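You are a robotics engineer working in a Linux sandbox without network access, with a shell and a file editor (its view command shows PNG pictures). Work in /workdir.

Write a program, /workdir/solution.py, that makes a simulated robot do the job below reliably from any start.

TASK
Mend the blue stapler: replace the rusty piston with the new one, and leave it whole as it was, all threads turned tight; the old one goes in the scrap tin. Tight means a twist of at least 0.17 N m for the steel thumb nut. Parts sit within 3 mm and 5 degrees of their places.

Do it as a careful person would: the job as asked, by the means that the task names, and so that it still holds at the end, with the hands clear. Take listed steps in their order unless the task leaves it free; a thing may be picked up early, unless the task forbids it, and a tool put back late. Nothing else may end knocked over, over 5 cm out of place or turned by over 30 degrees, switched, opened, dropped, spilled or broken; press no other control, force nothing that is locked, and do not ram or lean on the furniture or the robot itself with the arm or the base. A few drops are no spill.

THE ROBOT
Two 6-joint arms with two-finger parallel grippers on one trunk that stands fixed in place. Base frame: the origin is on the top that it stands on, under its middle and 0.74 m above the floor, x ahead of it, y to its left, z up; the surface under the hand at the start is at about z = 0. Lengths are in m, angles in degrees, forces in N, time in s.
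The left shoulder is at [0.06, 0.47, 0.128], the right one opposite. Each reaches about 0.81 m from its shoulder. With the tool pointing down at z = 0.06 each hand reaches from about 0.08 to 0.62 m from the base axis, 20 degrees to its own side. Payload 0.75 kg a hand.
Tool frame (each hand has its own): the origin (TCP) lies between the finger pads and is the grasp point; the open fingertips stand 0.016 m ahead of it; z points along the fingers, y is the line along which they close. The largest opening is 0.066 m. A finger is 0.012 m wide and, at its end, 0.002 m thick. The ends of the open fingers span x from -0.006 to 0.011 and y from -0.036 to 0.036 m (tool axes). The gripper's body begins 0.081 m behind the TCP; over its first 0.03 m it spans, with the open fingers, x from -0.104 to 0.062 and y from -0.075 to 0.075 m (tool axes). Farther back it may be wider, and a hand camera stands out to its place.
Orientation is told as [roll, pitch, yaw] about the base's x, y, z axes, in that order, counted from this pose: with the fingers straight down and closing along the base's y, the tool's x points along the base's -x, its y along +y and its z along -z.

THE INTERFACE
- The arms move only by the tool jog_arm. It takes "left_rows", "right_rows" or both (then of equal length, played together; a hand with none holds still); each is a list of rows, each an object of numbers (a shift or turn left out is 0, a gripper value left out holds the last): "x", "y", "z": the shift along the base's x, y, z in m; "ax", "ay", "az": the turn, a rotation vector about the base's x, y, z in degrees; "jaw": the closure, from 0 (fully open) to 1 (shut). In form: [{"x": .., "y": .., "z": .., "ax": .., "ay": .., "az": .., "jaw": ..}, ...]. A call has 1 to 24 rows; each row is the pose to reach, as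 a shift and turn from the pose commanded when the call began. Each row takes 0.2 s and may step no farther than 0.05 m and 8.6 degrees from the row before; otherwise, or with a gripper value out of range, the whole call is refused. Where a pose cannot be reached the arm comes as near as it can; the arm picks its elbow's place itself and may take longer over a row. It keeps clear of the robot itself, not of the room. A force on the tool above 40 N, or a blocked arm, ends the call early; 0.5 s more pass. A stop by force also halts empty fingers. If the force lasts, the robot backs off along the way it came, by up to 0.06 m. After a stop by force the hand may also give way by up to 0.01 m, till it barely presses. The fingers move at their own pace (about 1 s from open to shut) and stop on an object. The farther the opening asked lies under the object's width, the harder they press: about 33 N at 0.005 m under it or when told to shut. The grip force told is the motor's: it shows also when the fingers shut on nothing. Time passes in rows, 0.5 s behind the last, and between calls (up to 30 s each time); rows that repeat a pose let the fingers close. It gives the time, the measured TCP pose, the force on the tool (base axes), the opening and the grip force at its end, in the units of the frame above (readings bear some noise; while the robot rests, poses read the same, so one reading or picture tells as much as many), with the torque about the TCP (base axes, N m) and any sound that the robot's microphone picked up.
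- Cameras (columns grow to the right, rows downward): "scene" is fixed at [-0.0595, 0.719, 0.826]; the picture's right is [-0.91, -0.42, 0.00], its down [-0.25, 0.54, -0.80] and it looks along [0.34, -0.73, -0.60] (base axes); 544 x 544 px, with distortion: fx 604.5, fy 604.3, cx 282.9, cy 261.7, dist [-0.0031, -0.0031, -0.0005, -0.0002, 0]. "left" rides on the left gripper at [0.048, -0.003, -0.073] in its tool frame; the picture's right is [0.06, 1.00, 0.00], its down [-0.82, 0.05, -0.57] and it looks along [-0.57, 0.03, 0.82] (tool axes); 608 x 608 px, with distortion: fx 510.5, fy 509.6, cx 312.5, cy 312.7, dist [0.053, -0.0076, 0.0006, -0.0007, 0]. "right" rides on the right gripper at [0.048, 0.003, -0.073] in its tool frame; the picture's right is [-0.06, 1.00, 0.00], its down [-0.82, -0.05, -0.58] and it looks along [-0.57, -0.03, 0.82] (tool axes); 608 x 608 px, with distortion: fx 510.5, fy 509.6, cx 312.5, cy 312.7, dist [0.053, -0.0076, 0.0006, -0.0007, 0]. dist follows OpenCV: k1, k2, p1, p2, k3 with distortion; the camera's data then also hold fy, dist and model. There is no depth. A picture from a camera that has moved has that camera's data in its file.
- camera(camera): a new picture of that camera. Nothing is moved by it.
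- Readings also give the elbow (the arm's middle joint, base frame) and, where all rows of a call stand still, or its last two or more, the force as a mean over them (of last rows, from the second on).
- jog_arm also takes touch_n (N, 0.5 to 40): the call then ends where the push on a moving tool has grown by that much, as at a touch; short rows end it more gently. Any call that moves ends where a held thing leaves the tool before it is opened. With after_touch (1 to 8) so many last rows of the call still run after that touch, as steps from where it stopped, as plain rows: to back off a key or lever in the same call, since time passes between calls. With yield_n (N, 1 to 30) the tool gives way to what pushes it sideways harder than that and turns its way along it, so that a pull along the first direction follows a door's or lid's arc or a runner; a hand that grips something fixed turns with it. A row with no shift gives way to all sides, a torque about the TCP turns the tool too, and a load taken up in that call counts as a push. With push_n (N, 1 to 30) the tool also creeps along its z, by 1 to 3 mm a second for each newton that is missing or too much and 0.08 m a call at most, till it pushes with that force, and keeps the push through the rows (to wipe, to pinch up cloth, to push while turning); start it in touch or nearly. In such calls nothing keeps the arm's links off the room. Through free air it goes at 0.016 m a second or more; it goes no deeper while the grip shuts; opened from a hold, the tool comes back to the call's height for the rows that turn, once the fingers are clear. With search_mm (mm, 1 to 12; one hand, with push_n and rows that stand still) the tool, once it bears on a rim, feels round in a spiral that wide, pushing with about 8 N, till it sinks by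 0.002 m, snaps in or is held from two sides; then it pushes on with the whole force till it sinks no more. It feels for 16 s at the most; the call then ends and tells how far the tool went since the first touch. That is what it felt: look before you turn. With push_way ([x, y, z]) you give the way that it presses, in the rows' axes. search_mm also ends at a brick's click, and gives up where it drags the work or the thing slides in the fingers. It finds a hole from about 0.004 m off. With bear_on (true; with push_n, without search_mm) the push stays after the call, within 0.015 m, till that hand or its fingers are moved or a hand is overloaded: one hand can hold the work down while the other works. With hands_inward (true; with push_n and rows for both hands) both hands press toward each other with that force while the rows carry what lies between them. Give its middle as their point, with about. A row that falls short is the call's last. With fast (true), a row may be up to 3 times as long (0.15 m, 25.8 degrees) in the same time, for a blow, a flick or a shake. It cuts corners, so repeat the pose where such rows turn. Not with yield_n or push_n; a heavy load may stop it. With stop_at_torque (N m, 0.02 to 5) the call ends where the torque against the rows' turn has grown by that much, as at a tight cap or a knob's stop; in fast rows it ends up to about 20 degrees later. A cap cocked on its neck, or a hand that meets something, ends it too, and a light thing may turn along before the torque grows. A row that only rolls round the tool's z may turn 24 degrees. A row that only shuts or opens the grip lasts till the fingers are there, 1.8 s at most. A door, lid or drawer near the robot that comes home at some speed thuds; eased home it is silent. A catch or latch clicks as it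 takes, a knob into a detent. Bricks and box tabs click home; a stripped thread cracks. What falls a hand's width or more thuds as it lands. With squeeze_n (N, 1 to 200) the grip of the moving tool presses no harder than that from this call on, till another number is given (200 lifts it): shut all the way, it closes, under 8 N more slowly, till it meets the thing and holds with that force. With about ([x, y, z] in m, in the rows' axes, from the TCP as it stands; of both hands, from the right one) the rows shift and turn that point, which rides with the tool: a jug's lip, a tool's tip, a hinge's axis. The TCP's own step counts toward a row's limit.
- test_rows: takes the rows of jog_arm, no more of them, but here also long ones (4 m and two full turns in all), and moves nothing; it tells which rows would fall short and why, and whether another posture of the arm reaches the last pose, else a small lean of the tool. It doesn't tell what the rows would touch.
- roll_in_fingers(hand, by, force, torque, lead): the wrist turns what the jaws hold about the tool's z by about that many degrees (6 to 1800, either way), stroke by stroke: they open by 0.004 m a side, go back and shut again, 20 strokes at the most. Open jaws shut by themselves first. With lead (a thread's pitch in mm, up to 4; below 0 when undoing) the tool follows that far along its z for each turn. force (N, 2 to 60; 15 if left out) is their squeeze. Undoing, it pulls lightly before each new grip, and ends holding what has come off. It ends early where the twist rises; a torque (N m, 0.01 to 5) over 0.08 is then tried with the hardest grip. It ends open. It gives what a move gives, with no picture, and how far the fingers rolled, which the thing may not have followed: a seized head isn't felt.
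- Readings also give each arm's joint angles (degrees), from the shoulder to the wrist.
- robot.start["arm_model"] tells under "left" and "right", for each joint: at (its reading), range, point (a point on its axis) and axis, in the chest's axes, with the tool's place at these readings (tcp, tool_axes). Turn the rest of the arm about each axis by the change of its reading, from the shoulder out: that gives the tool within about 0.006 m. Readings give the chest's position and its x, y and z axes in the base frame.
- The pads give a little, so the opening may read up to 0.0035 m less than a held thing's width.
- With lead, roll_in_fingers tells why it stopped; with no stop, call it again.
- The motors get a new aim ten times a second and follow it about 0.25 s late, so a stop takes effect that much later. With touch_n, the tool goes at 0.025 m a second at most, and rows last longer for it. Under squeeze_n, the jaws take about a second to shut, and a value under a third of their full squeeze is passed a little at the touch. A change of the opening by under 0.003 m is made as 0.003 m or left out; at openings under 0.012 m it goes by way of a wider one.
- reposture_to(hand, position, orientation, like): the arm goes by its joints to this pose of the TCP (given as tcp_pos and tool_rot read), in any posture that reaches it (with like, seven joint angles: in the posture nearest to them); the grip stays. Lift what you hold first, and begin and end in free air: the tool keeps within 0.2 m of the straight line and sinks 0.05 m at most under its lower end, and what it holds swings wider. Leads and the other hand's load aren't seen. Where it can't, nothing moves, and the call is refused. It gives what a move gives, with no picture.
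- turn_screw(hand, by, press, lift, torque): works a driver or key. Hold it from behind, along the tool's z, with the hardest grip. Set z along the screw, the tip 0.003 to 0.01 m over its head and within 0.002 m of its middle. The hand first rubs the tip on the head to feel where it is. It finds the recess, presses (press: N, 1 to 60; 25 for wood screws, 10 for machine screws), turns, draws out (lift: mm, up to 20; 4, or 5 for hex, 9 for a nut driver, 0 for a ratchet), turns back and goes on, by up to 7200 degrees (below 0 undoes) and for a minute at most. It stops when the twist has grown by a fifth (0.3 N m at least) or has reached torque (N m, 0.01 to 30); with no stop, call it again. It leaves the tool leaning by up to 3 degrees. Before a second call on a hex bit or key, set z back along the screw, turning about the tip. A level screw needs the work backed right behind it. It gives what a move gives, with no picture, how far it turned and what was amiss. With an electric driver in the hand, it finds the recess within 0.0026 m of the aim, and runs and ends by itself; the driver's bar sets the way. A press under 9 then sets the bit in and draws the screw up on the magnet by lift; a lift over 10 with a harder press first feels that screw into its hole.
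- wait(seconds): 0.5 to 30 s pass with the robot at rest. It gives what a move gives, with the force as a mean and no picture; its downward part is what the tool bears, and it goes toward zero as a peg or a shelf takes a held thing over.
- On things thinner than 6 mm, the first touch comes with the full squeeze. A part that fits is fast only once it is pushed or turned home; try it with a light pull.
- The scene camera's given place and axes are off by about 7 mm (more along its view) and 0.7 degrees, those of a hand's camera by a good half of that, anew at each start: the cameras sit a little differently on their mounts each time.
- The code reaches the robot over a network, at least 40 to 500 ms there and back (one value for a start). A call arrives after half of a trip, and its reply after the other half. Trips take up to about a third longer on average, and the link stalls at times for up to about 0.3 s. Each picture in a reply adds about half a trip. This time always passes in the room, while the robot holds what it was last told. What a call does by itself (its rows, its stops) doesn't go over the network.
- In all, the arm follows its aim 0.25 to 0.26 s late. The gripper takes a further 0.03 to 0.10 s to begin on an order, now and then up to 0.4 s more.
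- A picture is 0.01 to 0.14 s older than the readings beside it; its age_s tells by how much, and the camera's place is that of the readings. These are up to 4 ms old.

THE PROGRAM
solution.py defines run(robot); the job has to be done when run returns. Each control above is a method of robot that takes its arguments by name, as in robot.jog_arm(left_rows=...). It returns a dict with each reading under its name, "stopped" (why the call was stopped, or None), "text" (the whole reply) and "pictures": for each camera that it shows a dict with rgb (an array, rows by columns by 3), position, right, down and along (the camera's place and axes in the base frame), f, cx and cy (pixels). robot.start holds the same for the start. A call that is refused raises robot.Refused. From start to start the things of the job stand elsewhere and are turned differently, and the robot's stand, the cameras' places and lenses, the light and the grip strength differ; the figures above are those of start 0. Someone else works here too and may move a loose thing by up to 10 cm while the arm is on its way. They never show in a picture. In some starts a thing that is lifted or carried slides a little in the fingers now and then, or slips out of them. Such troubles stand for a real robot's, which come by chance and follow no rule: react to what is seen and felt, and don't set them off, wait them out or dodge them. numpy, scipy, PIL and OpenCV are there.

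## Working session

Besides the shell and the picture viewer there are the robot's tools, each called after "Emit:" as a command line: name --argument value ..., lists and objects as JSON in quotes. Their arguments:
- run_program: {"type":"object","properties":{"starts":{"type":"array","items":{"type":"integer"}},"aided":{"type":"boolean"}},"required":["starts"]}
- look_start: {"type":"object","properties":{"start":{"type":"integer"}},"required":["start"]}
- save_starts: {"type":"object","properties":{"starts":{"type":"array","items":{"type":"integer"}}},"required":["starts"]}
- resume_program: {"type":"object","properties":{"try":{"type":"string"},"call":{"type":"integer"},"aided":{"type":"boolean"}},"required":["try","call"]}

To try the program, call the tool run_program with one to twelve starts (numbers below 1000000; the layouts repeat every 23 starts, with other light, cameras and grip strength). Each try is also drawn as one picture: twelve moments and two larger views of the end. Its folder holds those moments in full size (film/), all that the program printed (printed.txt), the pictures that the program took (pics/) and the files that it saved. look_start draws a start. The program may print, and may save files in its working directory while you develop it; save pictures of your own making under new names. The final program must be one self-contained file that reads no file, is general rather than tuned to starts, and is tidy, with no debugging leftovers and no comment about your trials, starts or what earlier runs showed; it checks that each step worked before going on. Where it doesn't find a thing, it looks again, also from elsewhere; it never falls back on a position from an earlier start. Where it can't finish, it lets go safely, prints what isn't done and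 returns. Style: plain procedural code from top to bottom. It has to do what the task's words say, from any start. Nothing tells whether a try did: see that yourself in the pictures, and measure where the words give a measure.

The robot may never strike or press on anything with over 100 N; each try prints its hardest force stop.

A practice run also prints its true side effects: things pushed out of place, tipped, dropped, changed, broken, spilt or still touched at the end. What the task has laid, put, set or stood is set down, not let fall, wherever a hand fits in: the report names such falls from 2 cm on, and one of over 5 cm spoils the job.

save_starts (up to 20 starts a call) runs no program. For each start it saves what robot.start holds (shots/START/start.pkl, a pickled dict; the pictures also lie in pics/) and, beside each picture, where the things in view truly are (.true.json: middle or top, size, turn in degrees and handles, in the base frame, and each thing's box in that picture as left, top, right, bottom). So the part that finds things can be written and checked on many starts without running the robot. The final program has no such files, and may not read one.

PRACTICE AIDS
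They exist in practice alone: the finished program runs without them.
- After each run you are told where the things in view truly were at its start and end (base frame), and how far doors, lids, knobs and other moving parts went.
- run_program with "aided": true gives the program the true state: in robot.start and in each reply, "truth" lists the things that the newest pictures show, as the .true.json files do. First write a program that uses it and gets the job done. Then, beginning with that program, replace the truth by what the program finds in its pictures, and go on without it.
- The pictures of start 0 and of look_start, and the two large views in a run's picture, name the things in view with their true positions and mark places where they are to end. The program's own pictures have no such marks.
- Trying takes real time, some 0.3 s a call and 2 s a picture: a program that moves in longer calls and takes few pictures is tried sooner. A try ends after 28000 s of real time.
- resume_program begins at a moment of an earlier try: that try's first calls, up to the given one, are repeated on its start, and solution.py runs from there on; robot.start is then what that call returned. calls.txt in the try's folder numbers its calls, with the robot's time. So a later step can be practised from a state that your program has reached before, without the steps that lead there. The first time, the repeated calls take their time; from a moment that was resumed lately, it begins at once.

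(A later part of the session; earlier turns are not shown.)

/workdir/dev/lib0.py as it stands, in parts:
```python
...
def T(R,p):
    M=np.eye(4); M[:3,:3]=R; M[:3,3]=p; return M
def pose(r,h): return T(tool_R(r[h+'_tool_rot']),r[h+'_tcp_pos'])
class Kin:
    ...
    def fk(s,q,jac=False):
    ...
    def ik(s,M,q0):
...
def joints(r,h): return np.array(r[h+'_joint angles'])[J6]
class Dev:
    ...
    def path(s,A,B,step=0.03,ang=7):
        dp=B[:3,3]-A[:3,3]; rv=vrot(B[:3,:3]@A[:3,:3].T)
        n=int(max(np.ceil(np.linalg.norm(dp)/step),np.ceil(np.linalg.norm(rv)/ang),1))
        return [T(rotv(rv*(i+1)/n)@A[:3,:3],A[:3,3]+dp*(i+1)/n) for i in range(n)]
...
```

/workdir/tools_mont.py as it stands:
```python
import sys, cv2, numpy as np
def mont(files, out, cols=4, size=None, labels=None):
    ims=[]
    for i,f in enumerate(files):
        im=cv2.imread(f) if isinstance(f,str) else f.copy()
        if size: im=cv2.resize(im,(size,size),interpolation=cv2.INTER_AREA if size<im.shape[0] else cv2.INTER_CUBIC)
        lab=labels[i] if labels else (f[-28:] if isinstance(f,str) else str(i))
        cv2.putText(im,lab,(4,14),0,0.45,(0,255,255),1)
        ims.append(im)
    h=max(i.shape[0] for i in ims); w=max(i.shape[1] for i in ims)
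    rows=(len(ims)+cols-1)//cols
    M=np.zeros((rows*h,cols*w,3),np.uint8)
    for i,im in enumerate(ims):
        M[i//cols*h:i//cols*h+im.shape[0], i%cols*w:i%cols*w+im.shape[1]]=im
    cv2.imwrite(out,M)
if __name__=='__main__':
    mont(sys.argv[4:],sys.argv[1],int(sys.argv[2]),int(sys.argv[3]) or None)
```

View /workdir/tmp/m1.png

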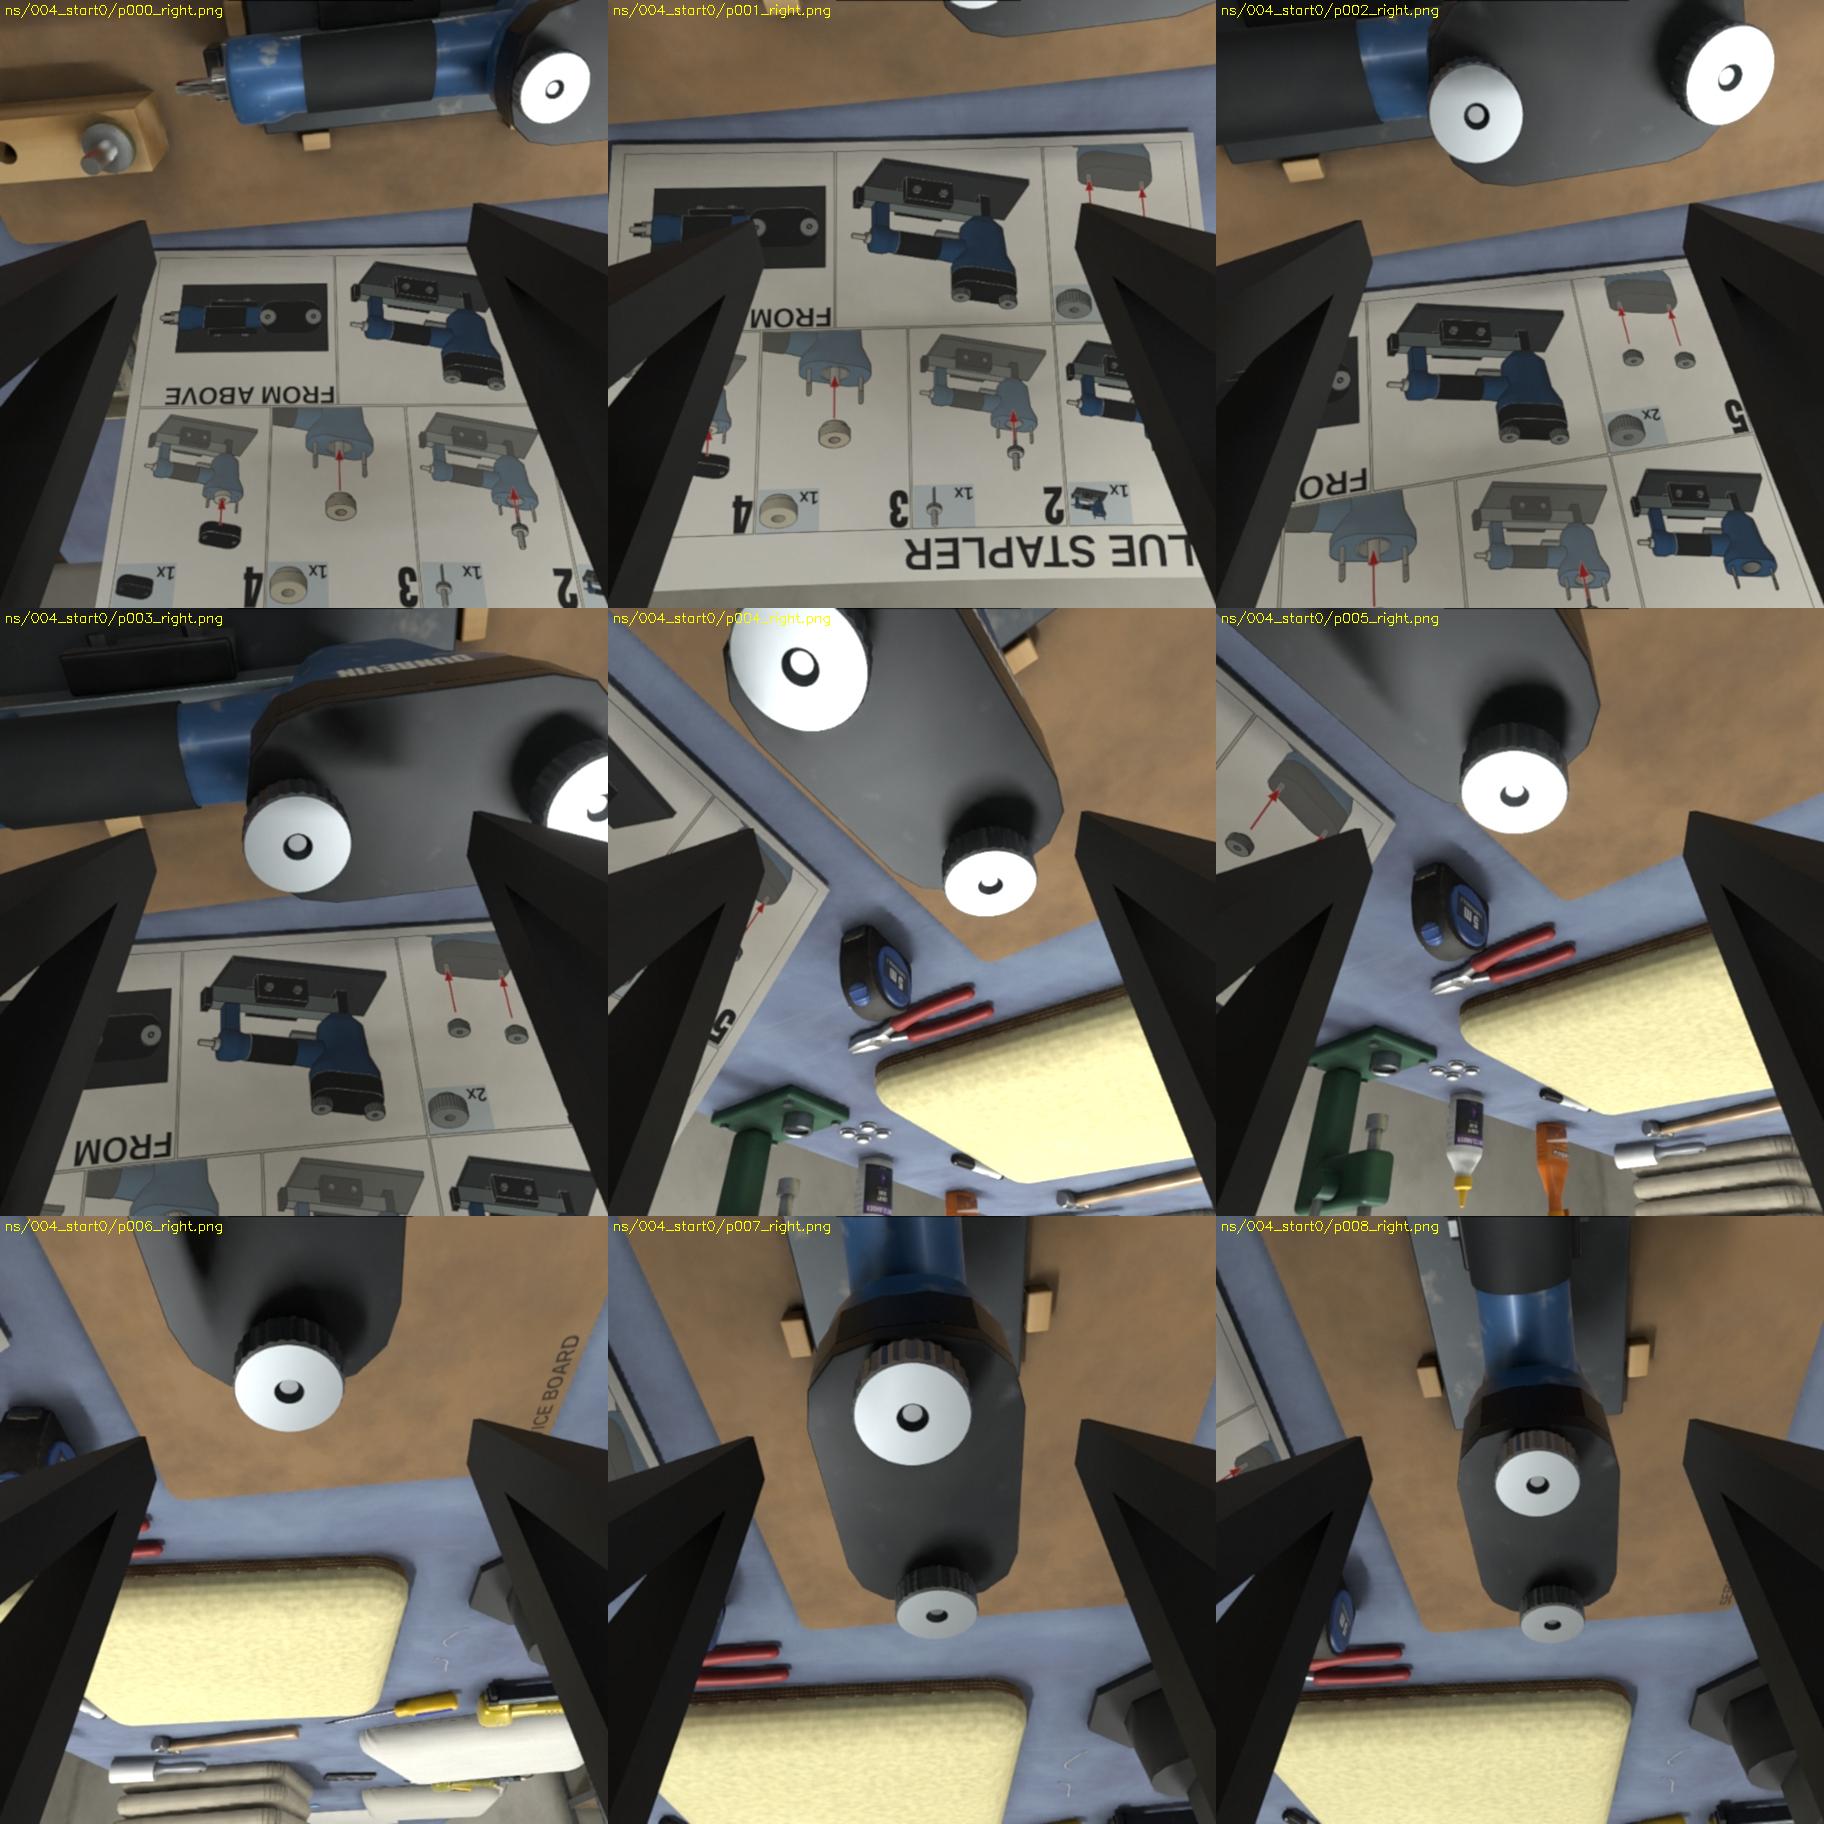

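View /workdir/tmp/m2.png

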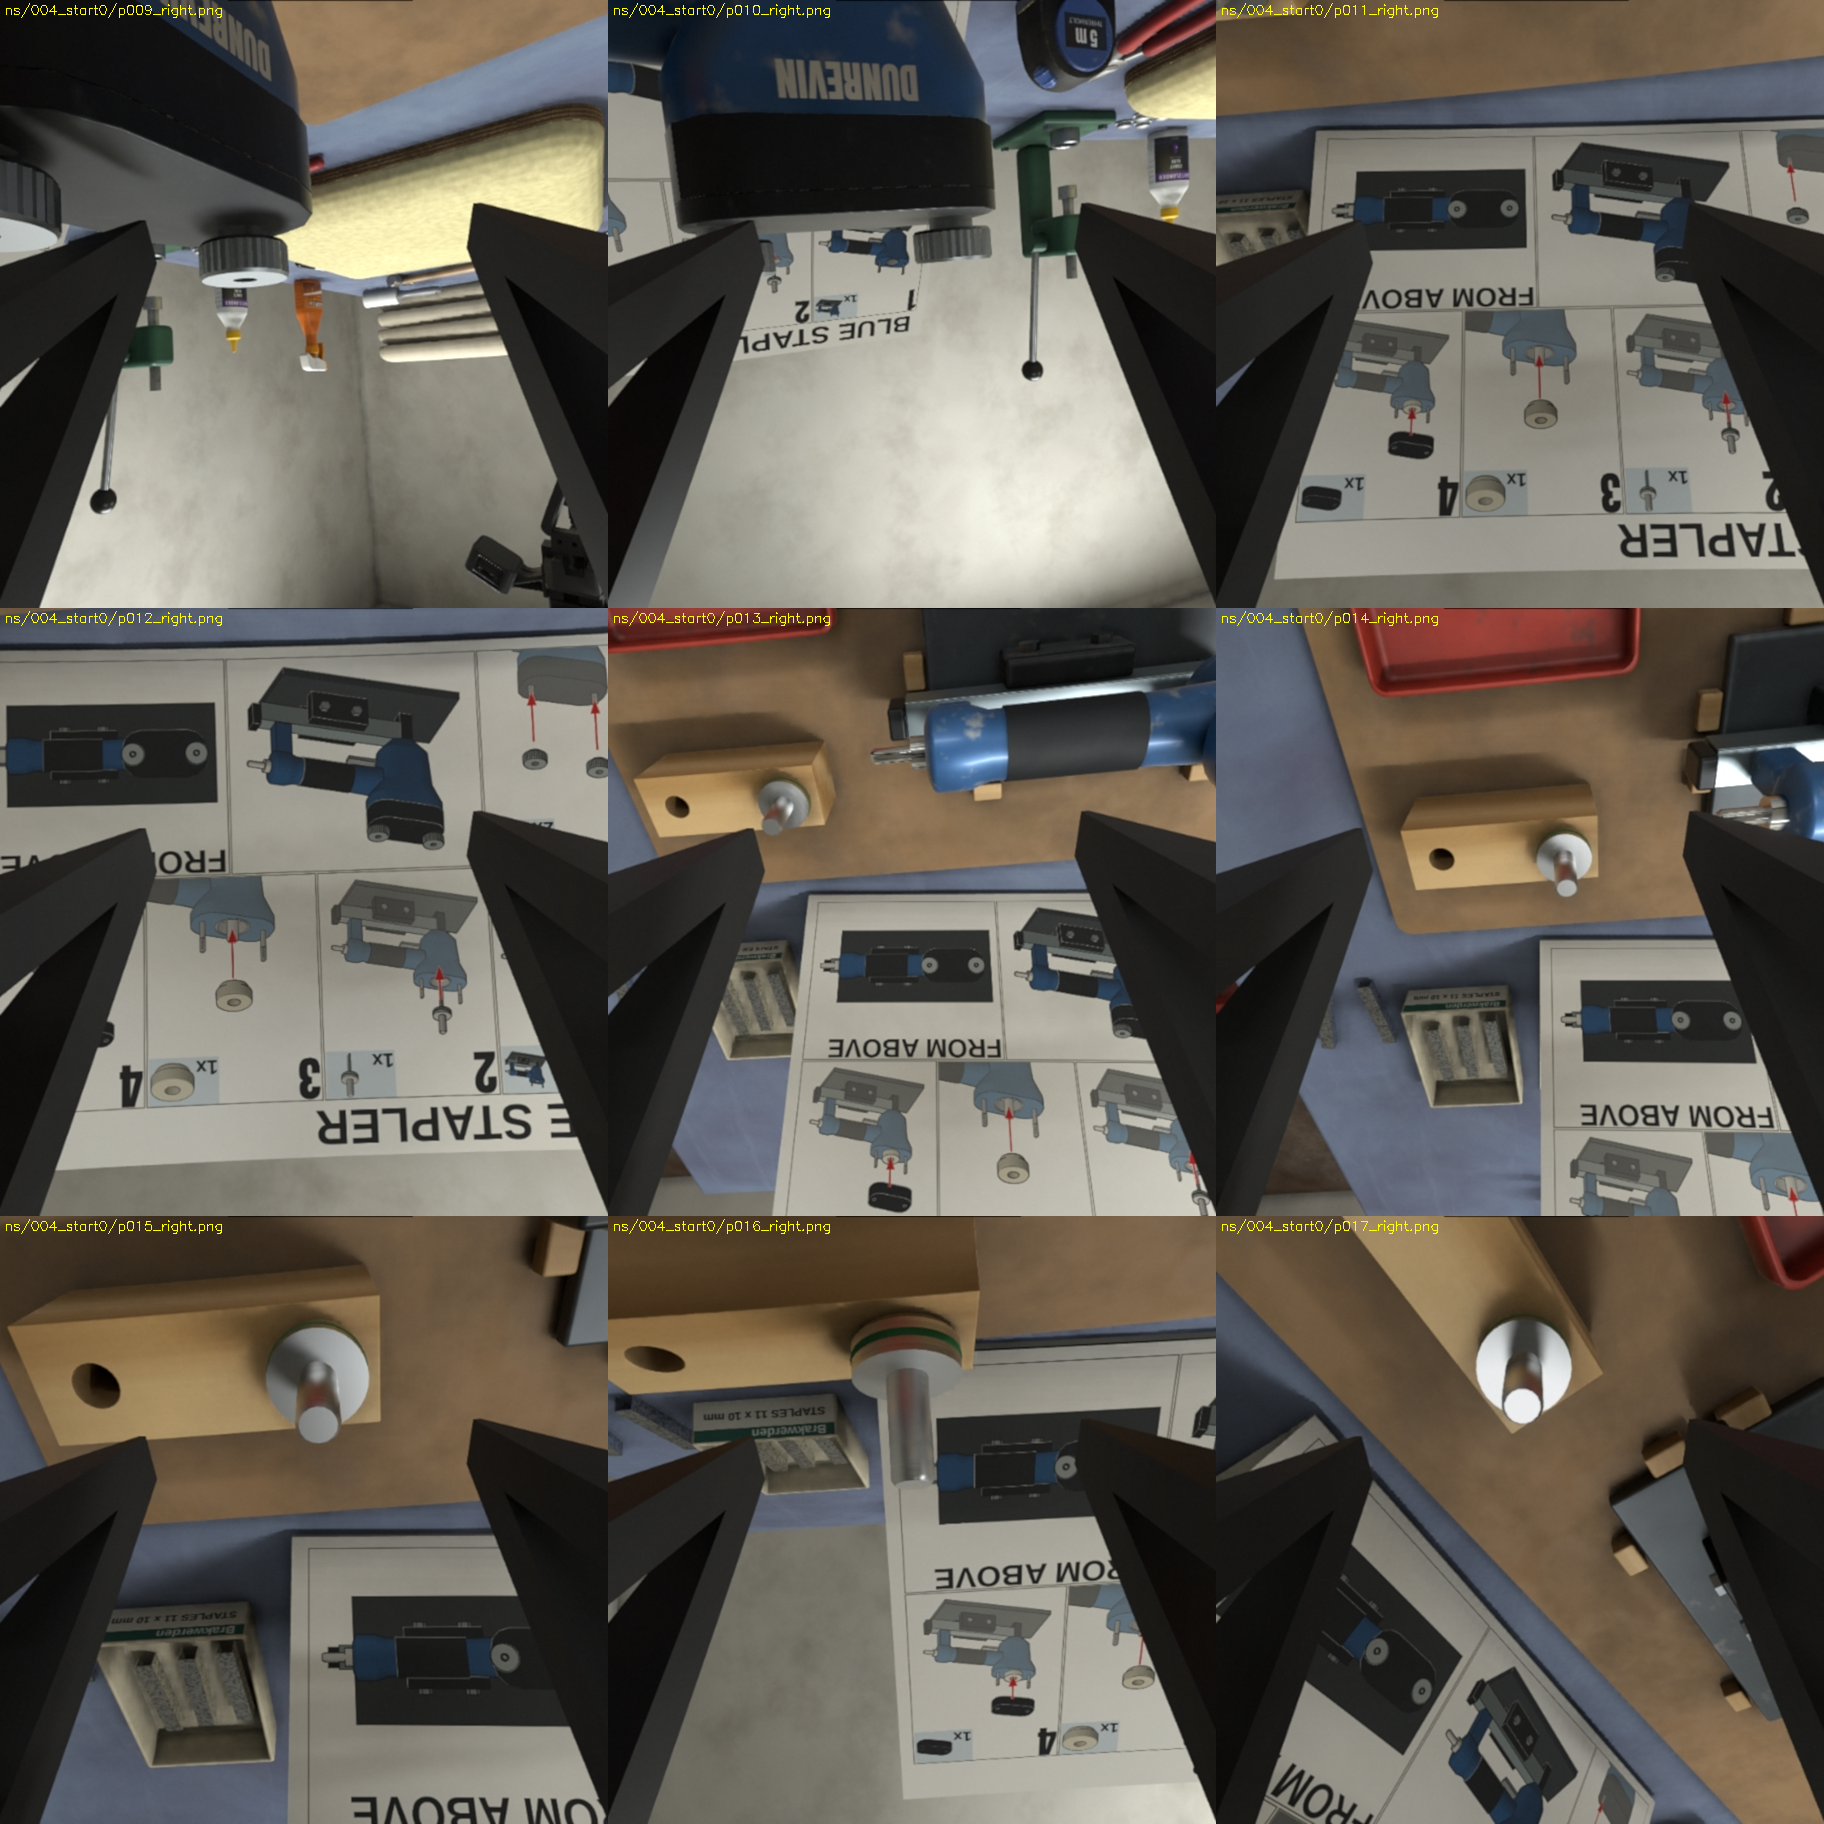

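View /workdir/tmp/m3.png

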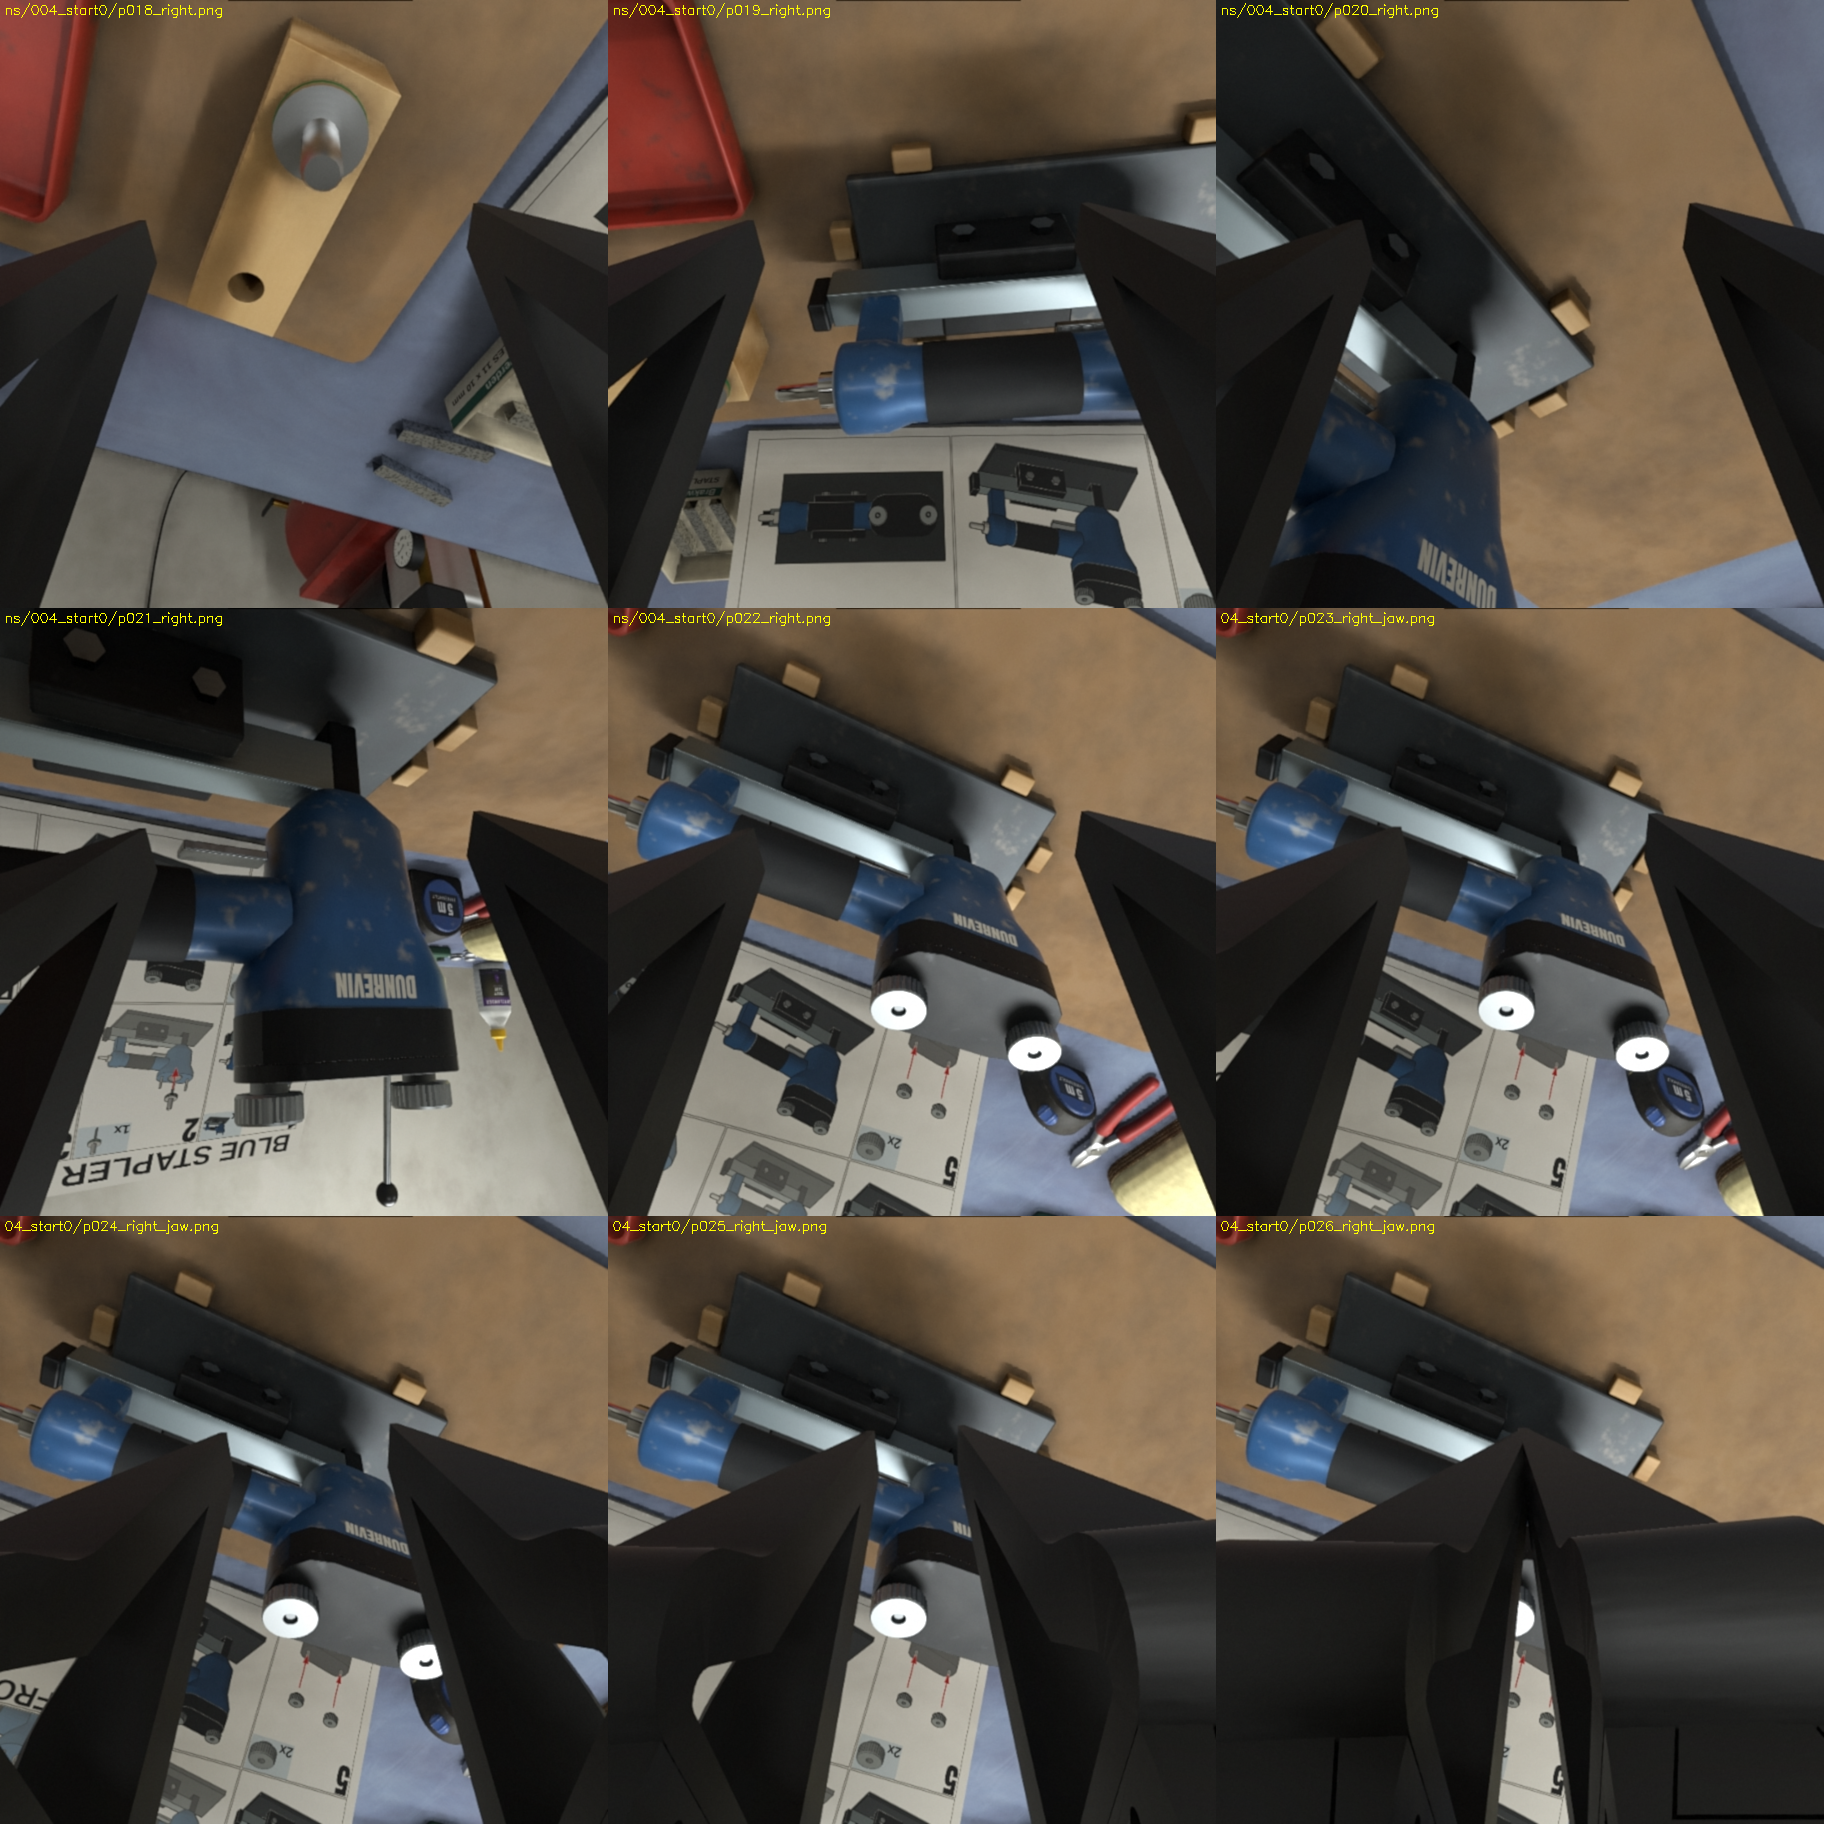

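```bash
cd /workdir; python3 -c "import matplotlib; print(matplotlib.__version__)"; cat > dev/an_fric.py <<'E'
import sys; sys.path.insert(0,'/workdir/dev')
from lib0 import *
run=sys.argv[1]
d=pickle.load(open(f'runs/{run}/log.pkl','rb')); K=Kin(d['start'],'right')
C=[];Q=[];TA=[]
for e in d['log']:
    if e['kind']!='jog': continue
    r=e['r']; q=joints(r,'right'); q2=K.ik(pose(r,'right'),q); qc=K.ik(e['cmd']['right'],q)
    F,J=K.fk(q,True)
    C.append(qc);Q.append((q+q2)/2);TA.append(J.T@np.r_[r['right_force'],r['right_ft_torque']])
C=np.array(C);Q=np.array(Q);TA=np.array(TA)
np.set_printoptions(precision=2)
for i in range(1,len(C)):
    if i<24 or 50<i<75: print(i,'dq',Q[i]-Q[i-1],'err',C[i]-Q[i],'tau',TA[i])
W=np.full((6*250,1500,3),255,np.uint8)
for j in range(6):
    c=C[30:,j];q=Q[30:,j];m=c.mean()
    for arr,col in ((c,(0,0,255)),(q,(255,0,0))):
        pts=np.c_[np.arange(len(arr))*16+10,j*250+125-(arr-m)*28].astype(np.int32)
        cv2.polylines(W,[pts],False,col,1)
        for p in pts: cv2.circle(W,tuple(map(int,p)),2,col,-1)
    print(j,'kp',np.polyfit(np.radians(C[30:,j]-Q[30:,j]),-TA[30:,j],1))
cv2.imwrite('tmp/a.png',W)
E
python3 dev/an_fric.py 004_start0
```

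```text
1 dq [  7.64   6.97  -1.08 -12.46 -14.06   4.74] err [ 0.15  1.38 -2.53 -0.32  0.63  0.13] tau [-0.54  0.64  1.81 -0.01  1.49 -0.02]
2 dq [-4.9   0.67  3.25 17.78 -4.72 -1.18] err [-0.54  0.94 -0.97  0.86  0.46 -0.29] tau [ 0.12 -1.09 -0.95  0.04 -0.25  0.01]
3 dq [ 2.77 -0.08  6.46 -2.51 -2.08  2.28] err [-0.08  0.43 -1.11  0.14  0.7  -0.01] tau [-0.02 -0.31 -0.91  0.07 -0.6  -0.  ]
4 dq [  2.9    0.01  -0.25  -2.35  -8.58 -56.81] err [ 0.18 -1.1  -1.18 -0.17  0.3  -0.28] tau [-0.35  0.81  0.36 -0.15 -0.03 -0.  ]
5 dq [ 2.09  0.92 -0.76 -0.26 -6.37  1.61] err [ 0.17  0.65 -1.68 -0.58  0.26  0.21] tau [-0.1   1.18  2.02  0.01  1.3   0.01]
6 dq [ -3.98   2.76  -4.35  11.3    4.56 -33.93] err [ 0.06  0.34 -1.26 -0.66  0.27  0.12] tau [ 0.15  0.8   1.86 -0.17  1.3  -0.02]
7 dq [-2.39 -4.41  7.5  -4.68  6.66 -2.08] err [ 0.11 -2.06  0.21 -1.    0.12  0.03] tau [ 0.59 -0.4  -1.82  0.35 -1.47  0.04]
8 dq [-2.7  -5.87  4.54 -0.02  1.7  -2.65] err [ 0.03 -2.17  0.64 -0.6  -0.29  0.03] tau [-0.22 -0.37 -1.72 -0.04 -1.33 -0.02]
9 dq [ 12.38 -15.8   39.56 -13.87 -65.39  47.17] err [ 0.41 -1.39 -0.44 -1.95 -0.03  1.77] tau [ 0.08  0.21 -1.38 -0.   -0.75  0.02]
10 dq [ 19.89   8.5   -2.64 -60.9   32.12  89.47] err [-0.1   0.8  -1.64  0.32  0.59 -0.25] tau [-1.16 -0.12  1.1   0.29  0.75  0.02]
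11 dq [-34.75   6.07 -46.83  59.89  43.58 -51.78] err [-0.44  1.31 -2.53  0.51  1.5  -0.22] tau [-0.39  0.48  1.61 -0.05  1.18 -0.03]
12 dq [  4.05   6.31  -0.64  -7.61 -10.88   4.64] err [-0.08  1.   -1.36 -0.15  0.35 -0.09] tau [ 0.11 -0.43  0.19  0.05  0.48 -0.01]
13 dq [ -3.69 -18.57  17.43  15.31  13.93  -2.35] err [-0.53 -1.21  0.05  0.54  0.52 -0.19] tau [ 0.05 -0.2  -1.33 -0.02 -0.94  0.  ]
14 dq [-10.99 -18.12  28.07   0.39  -9.94 -10.89] err [-0.12 -0.59  0.18  0.14 -0.24  0.11] tau [ 0.31 -0.28 -1.45  0.21 -0.63 -0.02]
15 dq [ -8.09  15.32   3.77   0.12 -20.35  -8.1 ] err [ 0.09  1.56 -0.82  0.02 -0.13  0.32] tau [ 0.23 -0.16  0.08  0.12  0.23 -0.01]
16 dq [ 25.72 -15.83  34.85 -58.25 -29.2   65.69] err [-0.02 -0.2  -0.27 -0.38 -0.25  0.49] tau [ 0.55  0.03 -1.22 -0.18 -0.67  0.06]
17 dq [ -26.09   15.71  -37.48   58.84   32.64 -125.98] err [ 0.49  0.68 -0.95 -0.63  0.17  0.64] tau [ 0.14  0.2   1.1   0.05  0.58 -0.01]
18 dq [  0.64   0.12  -0.22  -1.19   0.38 120.58] err [-0.2   0.56 -0.72  0.63 -0.24 -0.  ] tau [0.07 0.73 1.74 0.06 0.69 0.  ]
19 dq [ 32.31  -0.14  -7.42   0.18   7.01 -27.08] err [-0.18  0.86 -1.25  0.45  0.55 -0.58] tau [-0.22  0.2   1.4  -0.15  0.76  0.01]
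20 dq [  2.71  10.14  -3.24   0.8   -6.15 -57.4 ] err [ 0.31  0.65 -1.1  -0.38 -0.11  0.03] tau [0.04 0.36 1.31 0.06 0.81 0.02]
21 dq [ 14.69 -12.3   26.01 -43.9  -31.75  70.22] err [-0.08 -0.89 -0.2  -0.28 -0.08  0.17] tau [ 0.21  0.07 -0.77 -0.1  -0.47  0.01]
22 dq [-14.21  11.38 -47.83  43.4   53.45 -40.16] err [-0.18  1.24 -1.91  0.14  1.15 -0.03] tau [ 0.02  0.35  1.45 -0.01  0.89  0.04]
23 dq [-0.08  0.21 -0.4   0.14  0.41 -0.01] err [-0.1   1.03 -1.51 -0.    0.74 -0.02] tau [ 0.36  0.2   0.96  0.2   0.58 -0.02]
51 dq [ 0.03  0.82 -0.31  1.09  1.34  1.23] err [ 0.25  0.59 -0.64  0.03  0.31  0.2 ] tau [-0.38  0.29  0.87 -0.18  0.48  0.  ]
52 dq [-1.72  0.81 -0.01  1.2   0.31  0.07] err [ 0.06  0.53 -0.22 -0.43  0.37  0.3 ] tau [ 0.28 -0.54 -0.09  0.09  0.16  0.01]
53 dq [ 0.48  0.01 -1.48 -0.1  -0.63  1.06] err [ 0.2  -0.17 -1.08 -0.33 -0.1   0.22] tau [ 0.05  0.91  1.51  0.04  0.85 -0.02]
54 dq [ 0.13 -0.01 -0.52 -0.59 -0.38 -1.76] err [ 0.09 -0.37 -1.28 -0.23  0.3  -0.27] tau [ 0.25  0.57  1.14  0.15  0.69 -0.  ]
55 dq [ 0.31  0.01 -1.42 -2.42  0.63 -0.47] err [ 0.3  -0.73 -0.88 -0.49  0.32 -0.28] tau [-0.29  1.46  1.42 -0.03  0.37 -0.02]
56 dq [ 0.01 -0.04  1.89  0.41  0.17 -2.11] err [ 0.02 -1.09 -0.04 -0.36  0.2  -0.  ] tau [ 0.18 -0.07 -1.25  0.05 -0.96  0.01]
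57 dq [ 1.47 -0.01  1.9   0.44  0.46  0.57] err [ 0.15 -0.45 -0.51 -0.23  0.76  0.1 ] tau [-0.04 -0.28 -1.05 -0.08 -0.75  0.02]
58 dq [ 0.48  0.04 -1.57  1.59 -1.52 -0.03] err [ 0.17 -0.86 -0.78 -0.15 -0.27 -0.04] tau [-0.15  0.9   1.22 -0.1   0.58 -0.01]
59 dq [ 0.08 -0.05 -0.08  0.13 -0.33 -0.02] err [-0.03 -1.1  -0.39 -0.12  0.15  0.21] tau [-0.    0.12 -0.85 -0.08 -0.73 -0.02]
60 dq [-0.06 -0.02  0.07  0.3  -0.01 -0.02] err [-0.09 -1.07 -0.25 -0.34  0.01  0.14] tau [-0.27 -0.19 -1.07 -0.15 -0.76  0.02]
61 dq [ 0.   -0.01  0.01  0.35  0.04  0.05] err [-0.04 -1.21 -0.17 -0.29 -0.05  0.13] tau [-0.09 -0.24 -1.65 -0.1  -1.18 -0.02]
62 dq [-0.03 -0.03  0.56 -0.02 -0.57  0.13] err [-0.13 -1.23 -0.7  -0.28  0.45  0.23] tau [ 0.01 -0.17 -1.77 -0.03 -1.33  0.02]
63 dq [-0.05 -0.01  0.06  0.   -0.05 -0.  ] err [-0.04 -1.38 -0.63 -0.38  0.61  0.53] tau [-0.28 -0.28 -1.62 -0.2  -1.12 -0.  ]
64 dq [-0.01 -0.04 -0.04  0.14  0.42  0.38] err [-0.06 -1.19 -0.61 -0.34  0.33  0.28] tau [ 0.34  0.4  -0.35  0.13 -0.55 -0.  ]
65 dq [-0.03 -0.04  0.05  0.46  0.16  0.01] err [-0.08 -1.32 -0.69 -0.26  0.3  -0.01] tau [ 0.03  0.44 -0.45  0.01 -0.67  0.03]
66 dq [-0.19 -0.01 -0.01  0.32  0.24 -0.09] err [-0.   -1.33 -0.66 -0.38  0.33  0.12] tau [ 0.15  0.18 -0.52  0.11 -0.6   0.04]
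67 dq [-0.01 -0.   -0.01 -0.11  0.17  0.19] err [-0.06 -1.52 -0.65 -0.53  0.42  0.23] tau [ 0.24  0.07 -0.91  0.17 -0.86 -0.01]
68 dq [-0.17 -0.12  0.02 -0.2   0.06 -0.16] err [-0.04 -1.58 -0.84 -0.48 -0.06  0.24] tau [ 0.07  0.05 -0.6   0.05 -0.48  0.04]
69 dq [ 0.01 -0.37  0.12 -0.1   0.21  0.01] err [ 0.32 -1.33 -0.49 -0.55  0.54  0.35] tau [ 0.08 -0.25 -1.83 -0.01 -1.44 -0.02]
70 dq [ 0.06  0.01  0.05 -0.29  0.07  0.01] err [ 0.11 -0.63 -0.61 -0.69  0.54  0.34] tau [ 0.06 -0.11 -1.38  0.03 -1.09  0.  ]
71 dq [ 0.3  -0.02  0.25 -0.05 -0.02  0.3 ] err [ 0.08 -0.98 -0.48 -0.18  0.27  0.12] tau [-0.19 -0.12 -1.36 -0.07 -0.97 -0.02]
72 dq [-0.01 -0.02  0.09 -0.01 -0.17 -0.06] err [-0.21 -0.36 -0.84 -0.31  0.03  0.05] tau [-0.04 -0.16 -0.08 -0.04  0.1  -0.02]
73 dq [-0.2   0.02 -0.1   0.06 -0.68 -0.1 ] err [-0.03 -0.31 -0.94 -0.38  0.22 -0.16] tau [-0.18  0.26 -0.09 -0.09 -0.13 -0.  ]
74 dq [ 0.65 -0.08  0.03 -0.51 -0.07  0.06] err [ 0.08 -0.1  -1.2  -0.33  0.05 -0.16] tau [-0.12  0.71  1.11  0.03  0.59  0.03]
0 kp [19.98 -0.04]
1 kp [7.01 0.02]
2 kp [129.07   1.6 ]
3 kp [7.98 0.05]
4 kp [48.84 -0.19]
5 kp [ 1.64 -0.  ]Traceback (most recent call last):
  File "<string>", line 1, in <module>
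    import matplotlib; print(matplotlib.__version__)
    ^^^^^^^^^^^^^^^^^
ModuleNotFoundError: No module named 'matplotlib'
```

View /workdir/tmp/a.png

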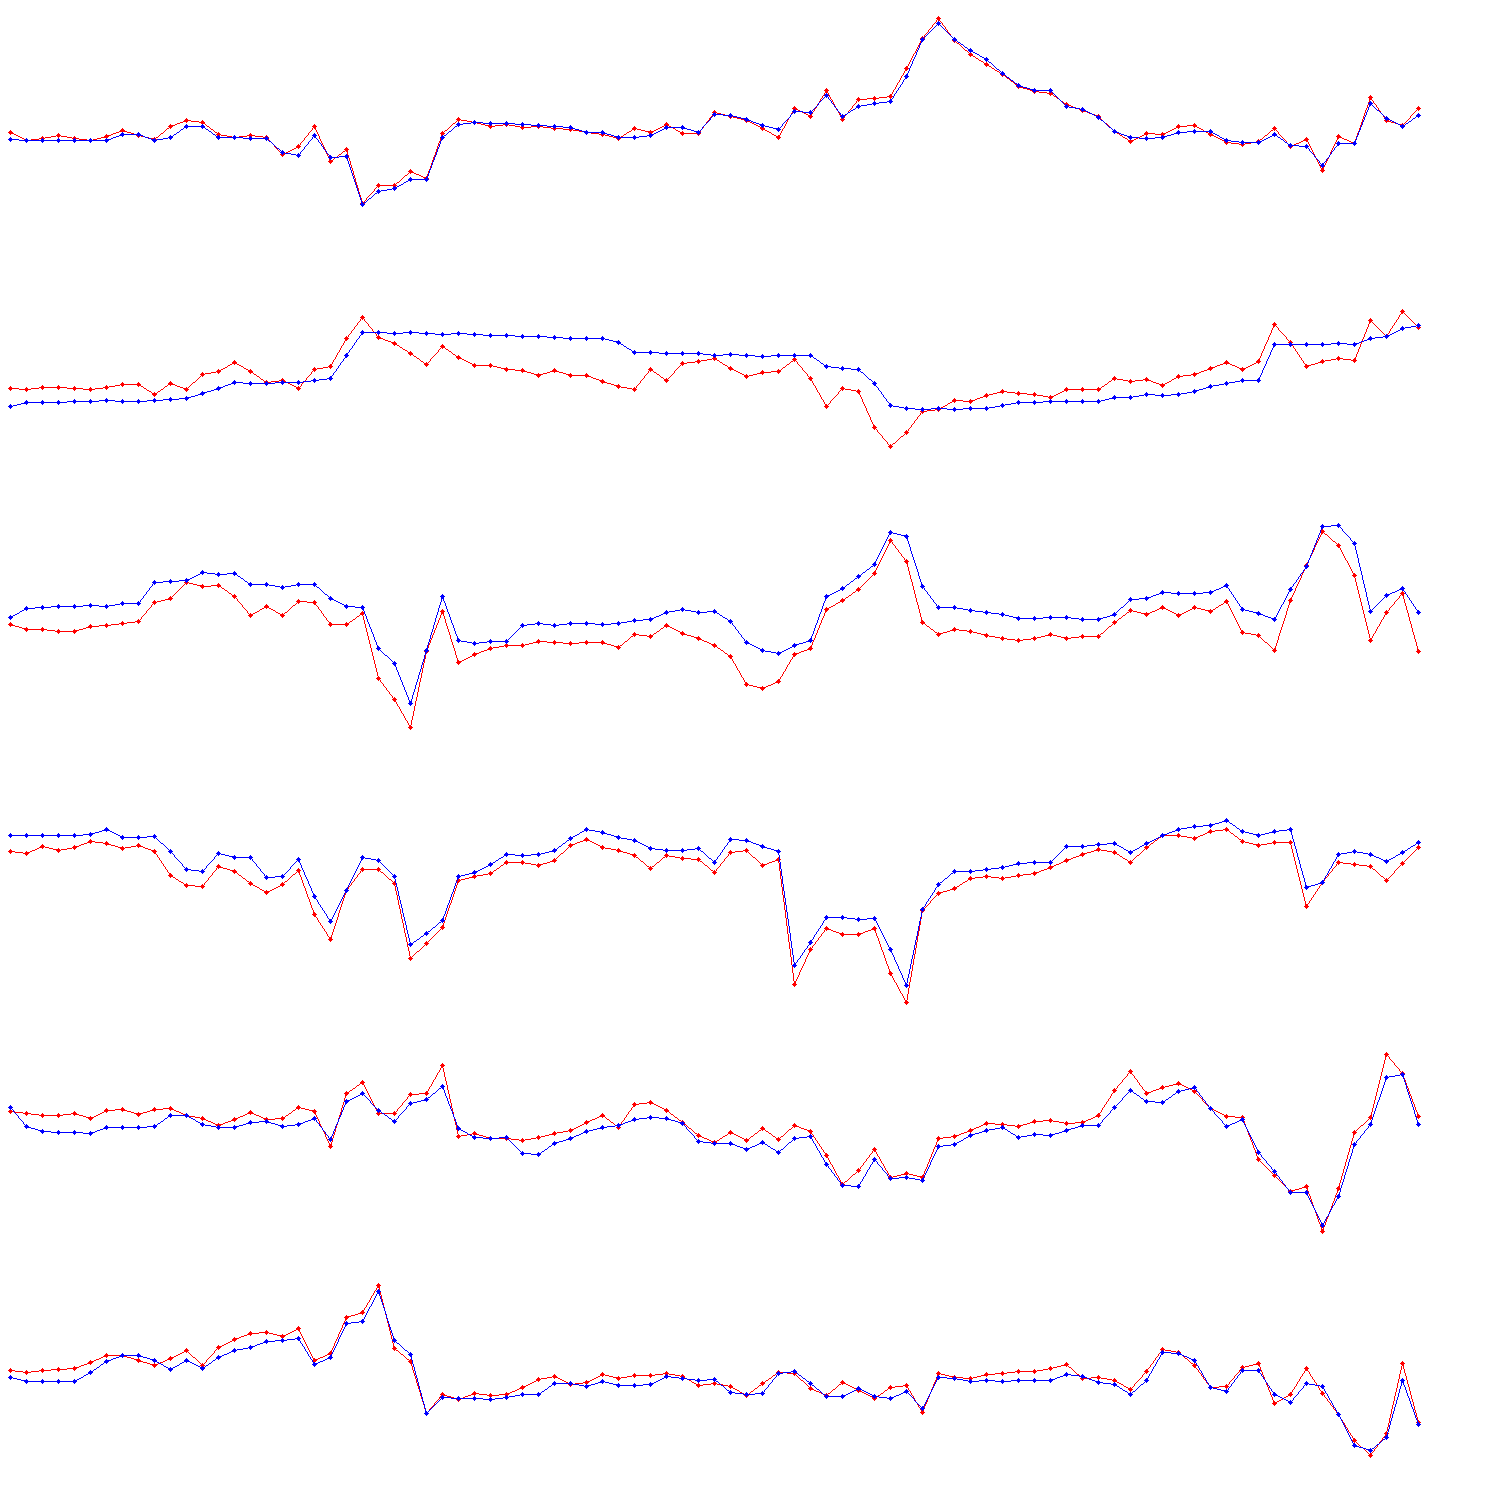

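```bash
cd /workdir; cat > dev/geo0.py <<'E'
import sys; sys.path.insert(0,'/workdir/dev'); sys.path.insert(0,'/workdir')
from lib0 import *
from tools_mont import mont
def cam_T(p):
    return T(Rot.from_matrix(np.array([p['right'],p['down'],p['along']]).T).as_matrix(),p['position'])
def proj(p,C,X):
    Xc=(np.atleast_2d(X)-C[:3,3])@C[:3,:3]
    z=np.maximum(Xc[:,2],1e-4); x=Xc[:,0]/z;y=Xc[:,1]/z
    k1,k2,p1,p2,k3=p['dist']; r2=np.minimum(x*x+y*y,2); f=1+k1*r2+k2*r2*r2+k3*r2**3
    return np.c_[p['cx']+p['f']*(x*f+2*p1*x*y+p2*(r2+2*x*x)),p['cy']+p['fy']*(y*f+p1*(r2+2*y*y)+2*p2*x*y)],Xc[:,2]
def circ(c,r,n=48):
    a=np.linspace(0,2*np.pi,n+1); return np.c_[c[0]+r*np.cos(a),c[1]+r*np.sin(a),np.full(n+1,c[2])]
def poly(P,z,n=12):
    P=np.array(list(P)+[P[0]],float); return np.vstack([np.c_[np.linspace(a,b,n),np.full(n,z)] for a,b in zip(P[:-1],P[1:])])
def rect(x0,x1,y0,y1,z,n=12): return poly([(x0,y0),(x1,y0),(x1,y1),(x0,y1)],z,n)
def draw(im,p,C,curves,col=(0,255,0),s=1):
    for X in curves:
        uv,z=proj(p,C,X); uv=(uv+.5)*s-.5
        for a,b,za,zb in zip(uv[:-1],uv[1:],z[:-1],z[1:]):
            if min(za,zb)>0.02 and np.abs(np.r_[a,b]).max()<5000: cv2.line(im,tuple(np.round(a*16).astype(int)),tuple(np.round(b*16).astype(int)),col,1,cv2.LINE_AA,4)
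    return im
def load(run):
    d=pickle.load(open(f'/workdir/runs/{run}/log.pkl','rb'))
    return d,[e for e in d['log'] if e['kind']=='pic']
E
python3 -c "
import sys; sys.path.insert(0,'dev')
from geo0 import *
ims=[]
for run,x0 in (('004_start0',.32),('004_start13',.37)):
    d,P=load(run)
    cur=[circ([x0,.004,.195],.0125),circ([x0,-.064,.195],.0125),rect(x0-.17,x0+.13,-.42,.26,.012,40),circ([x0+.04,-.289,.104],.006),rect(x0-.026,x0+.026,-.075,.015,.181)]
    for i in (2,4,8,13,15,22):
        p=P[i]['pic']; ims.append(draw(p['rgb'][...,::-1].copy(),p,cam_T(p),cur))
mont(ims,'tmp/a.png',4,480)
"
```

```text
(no output)
```

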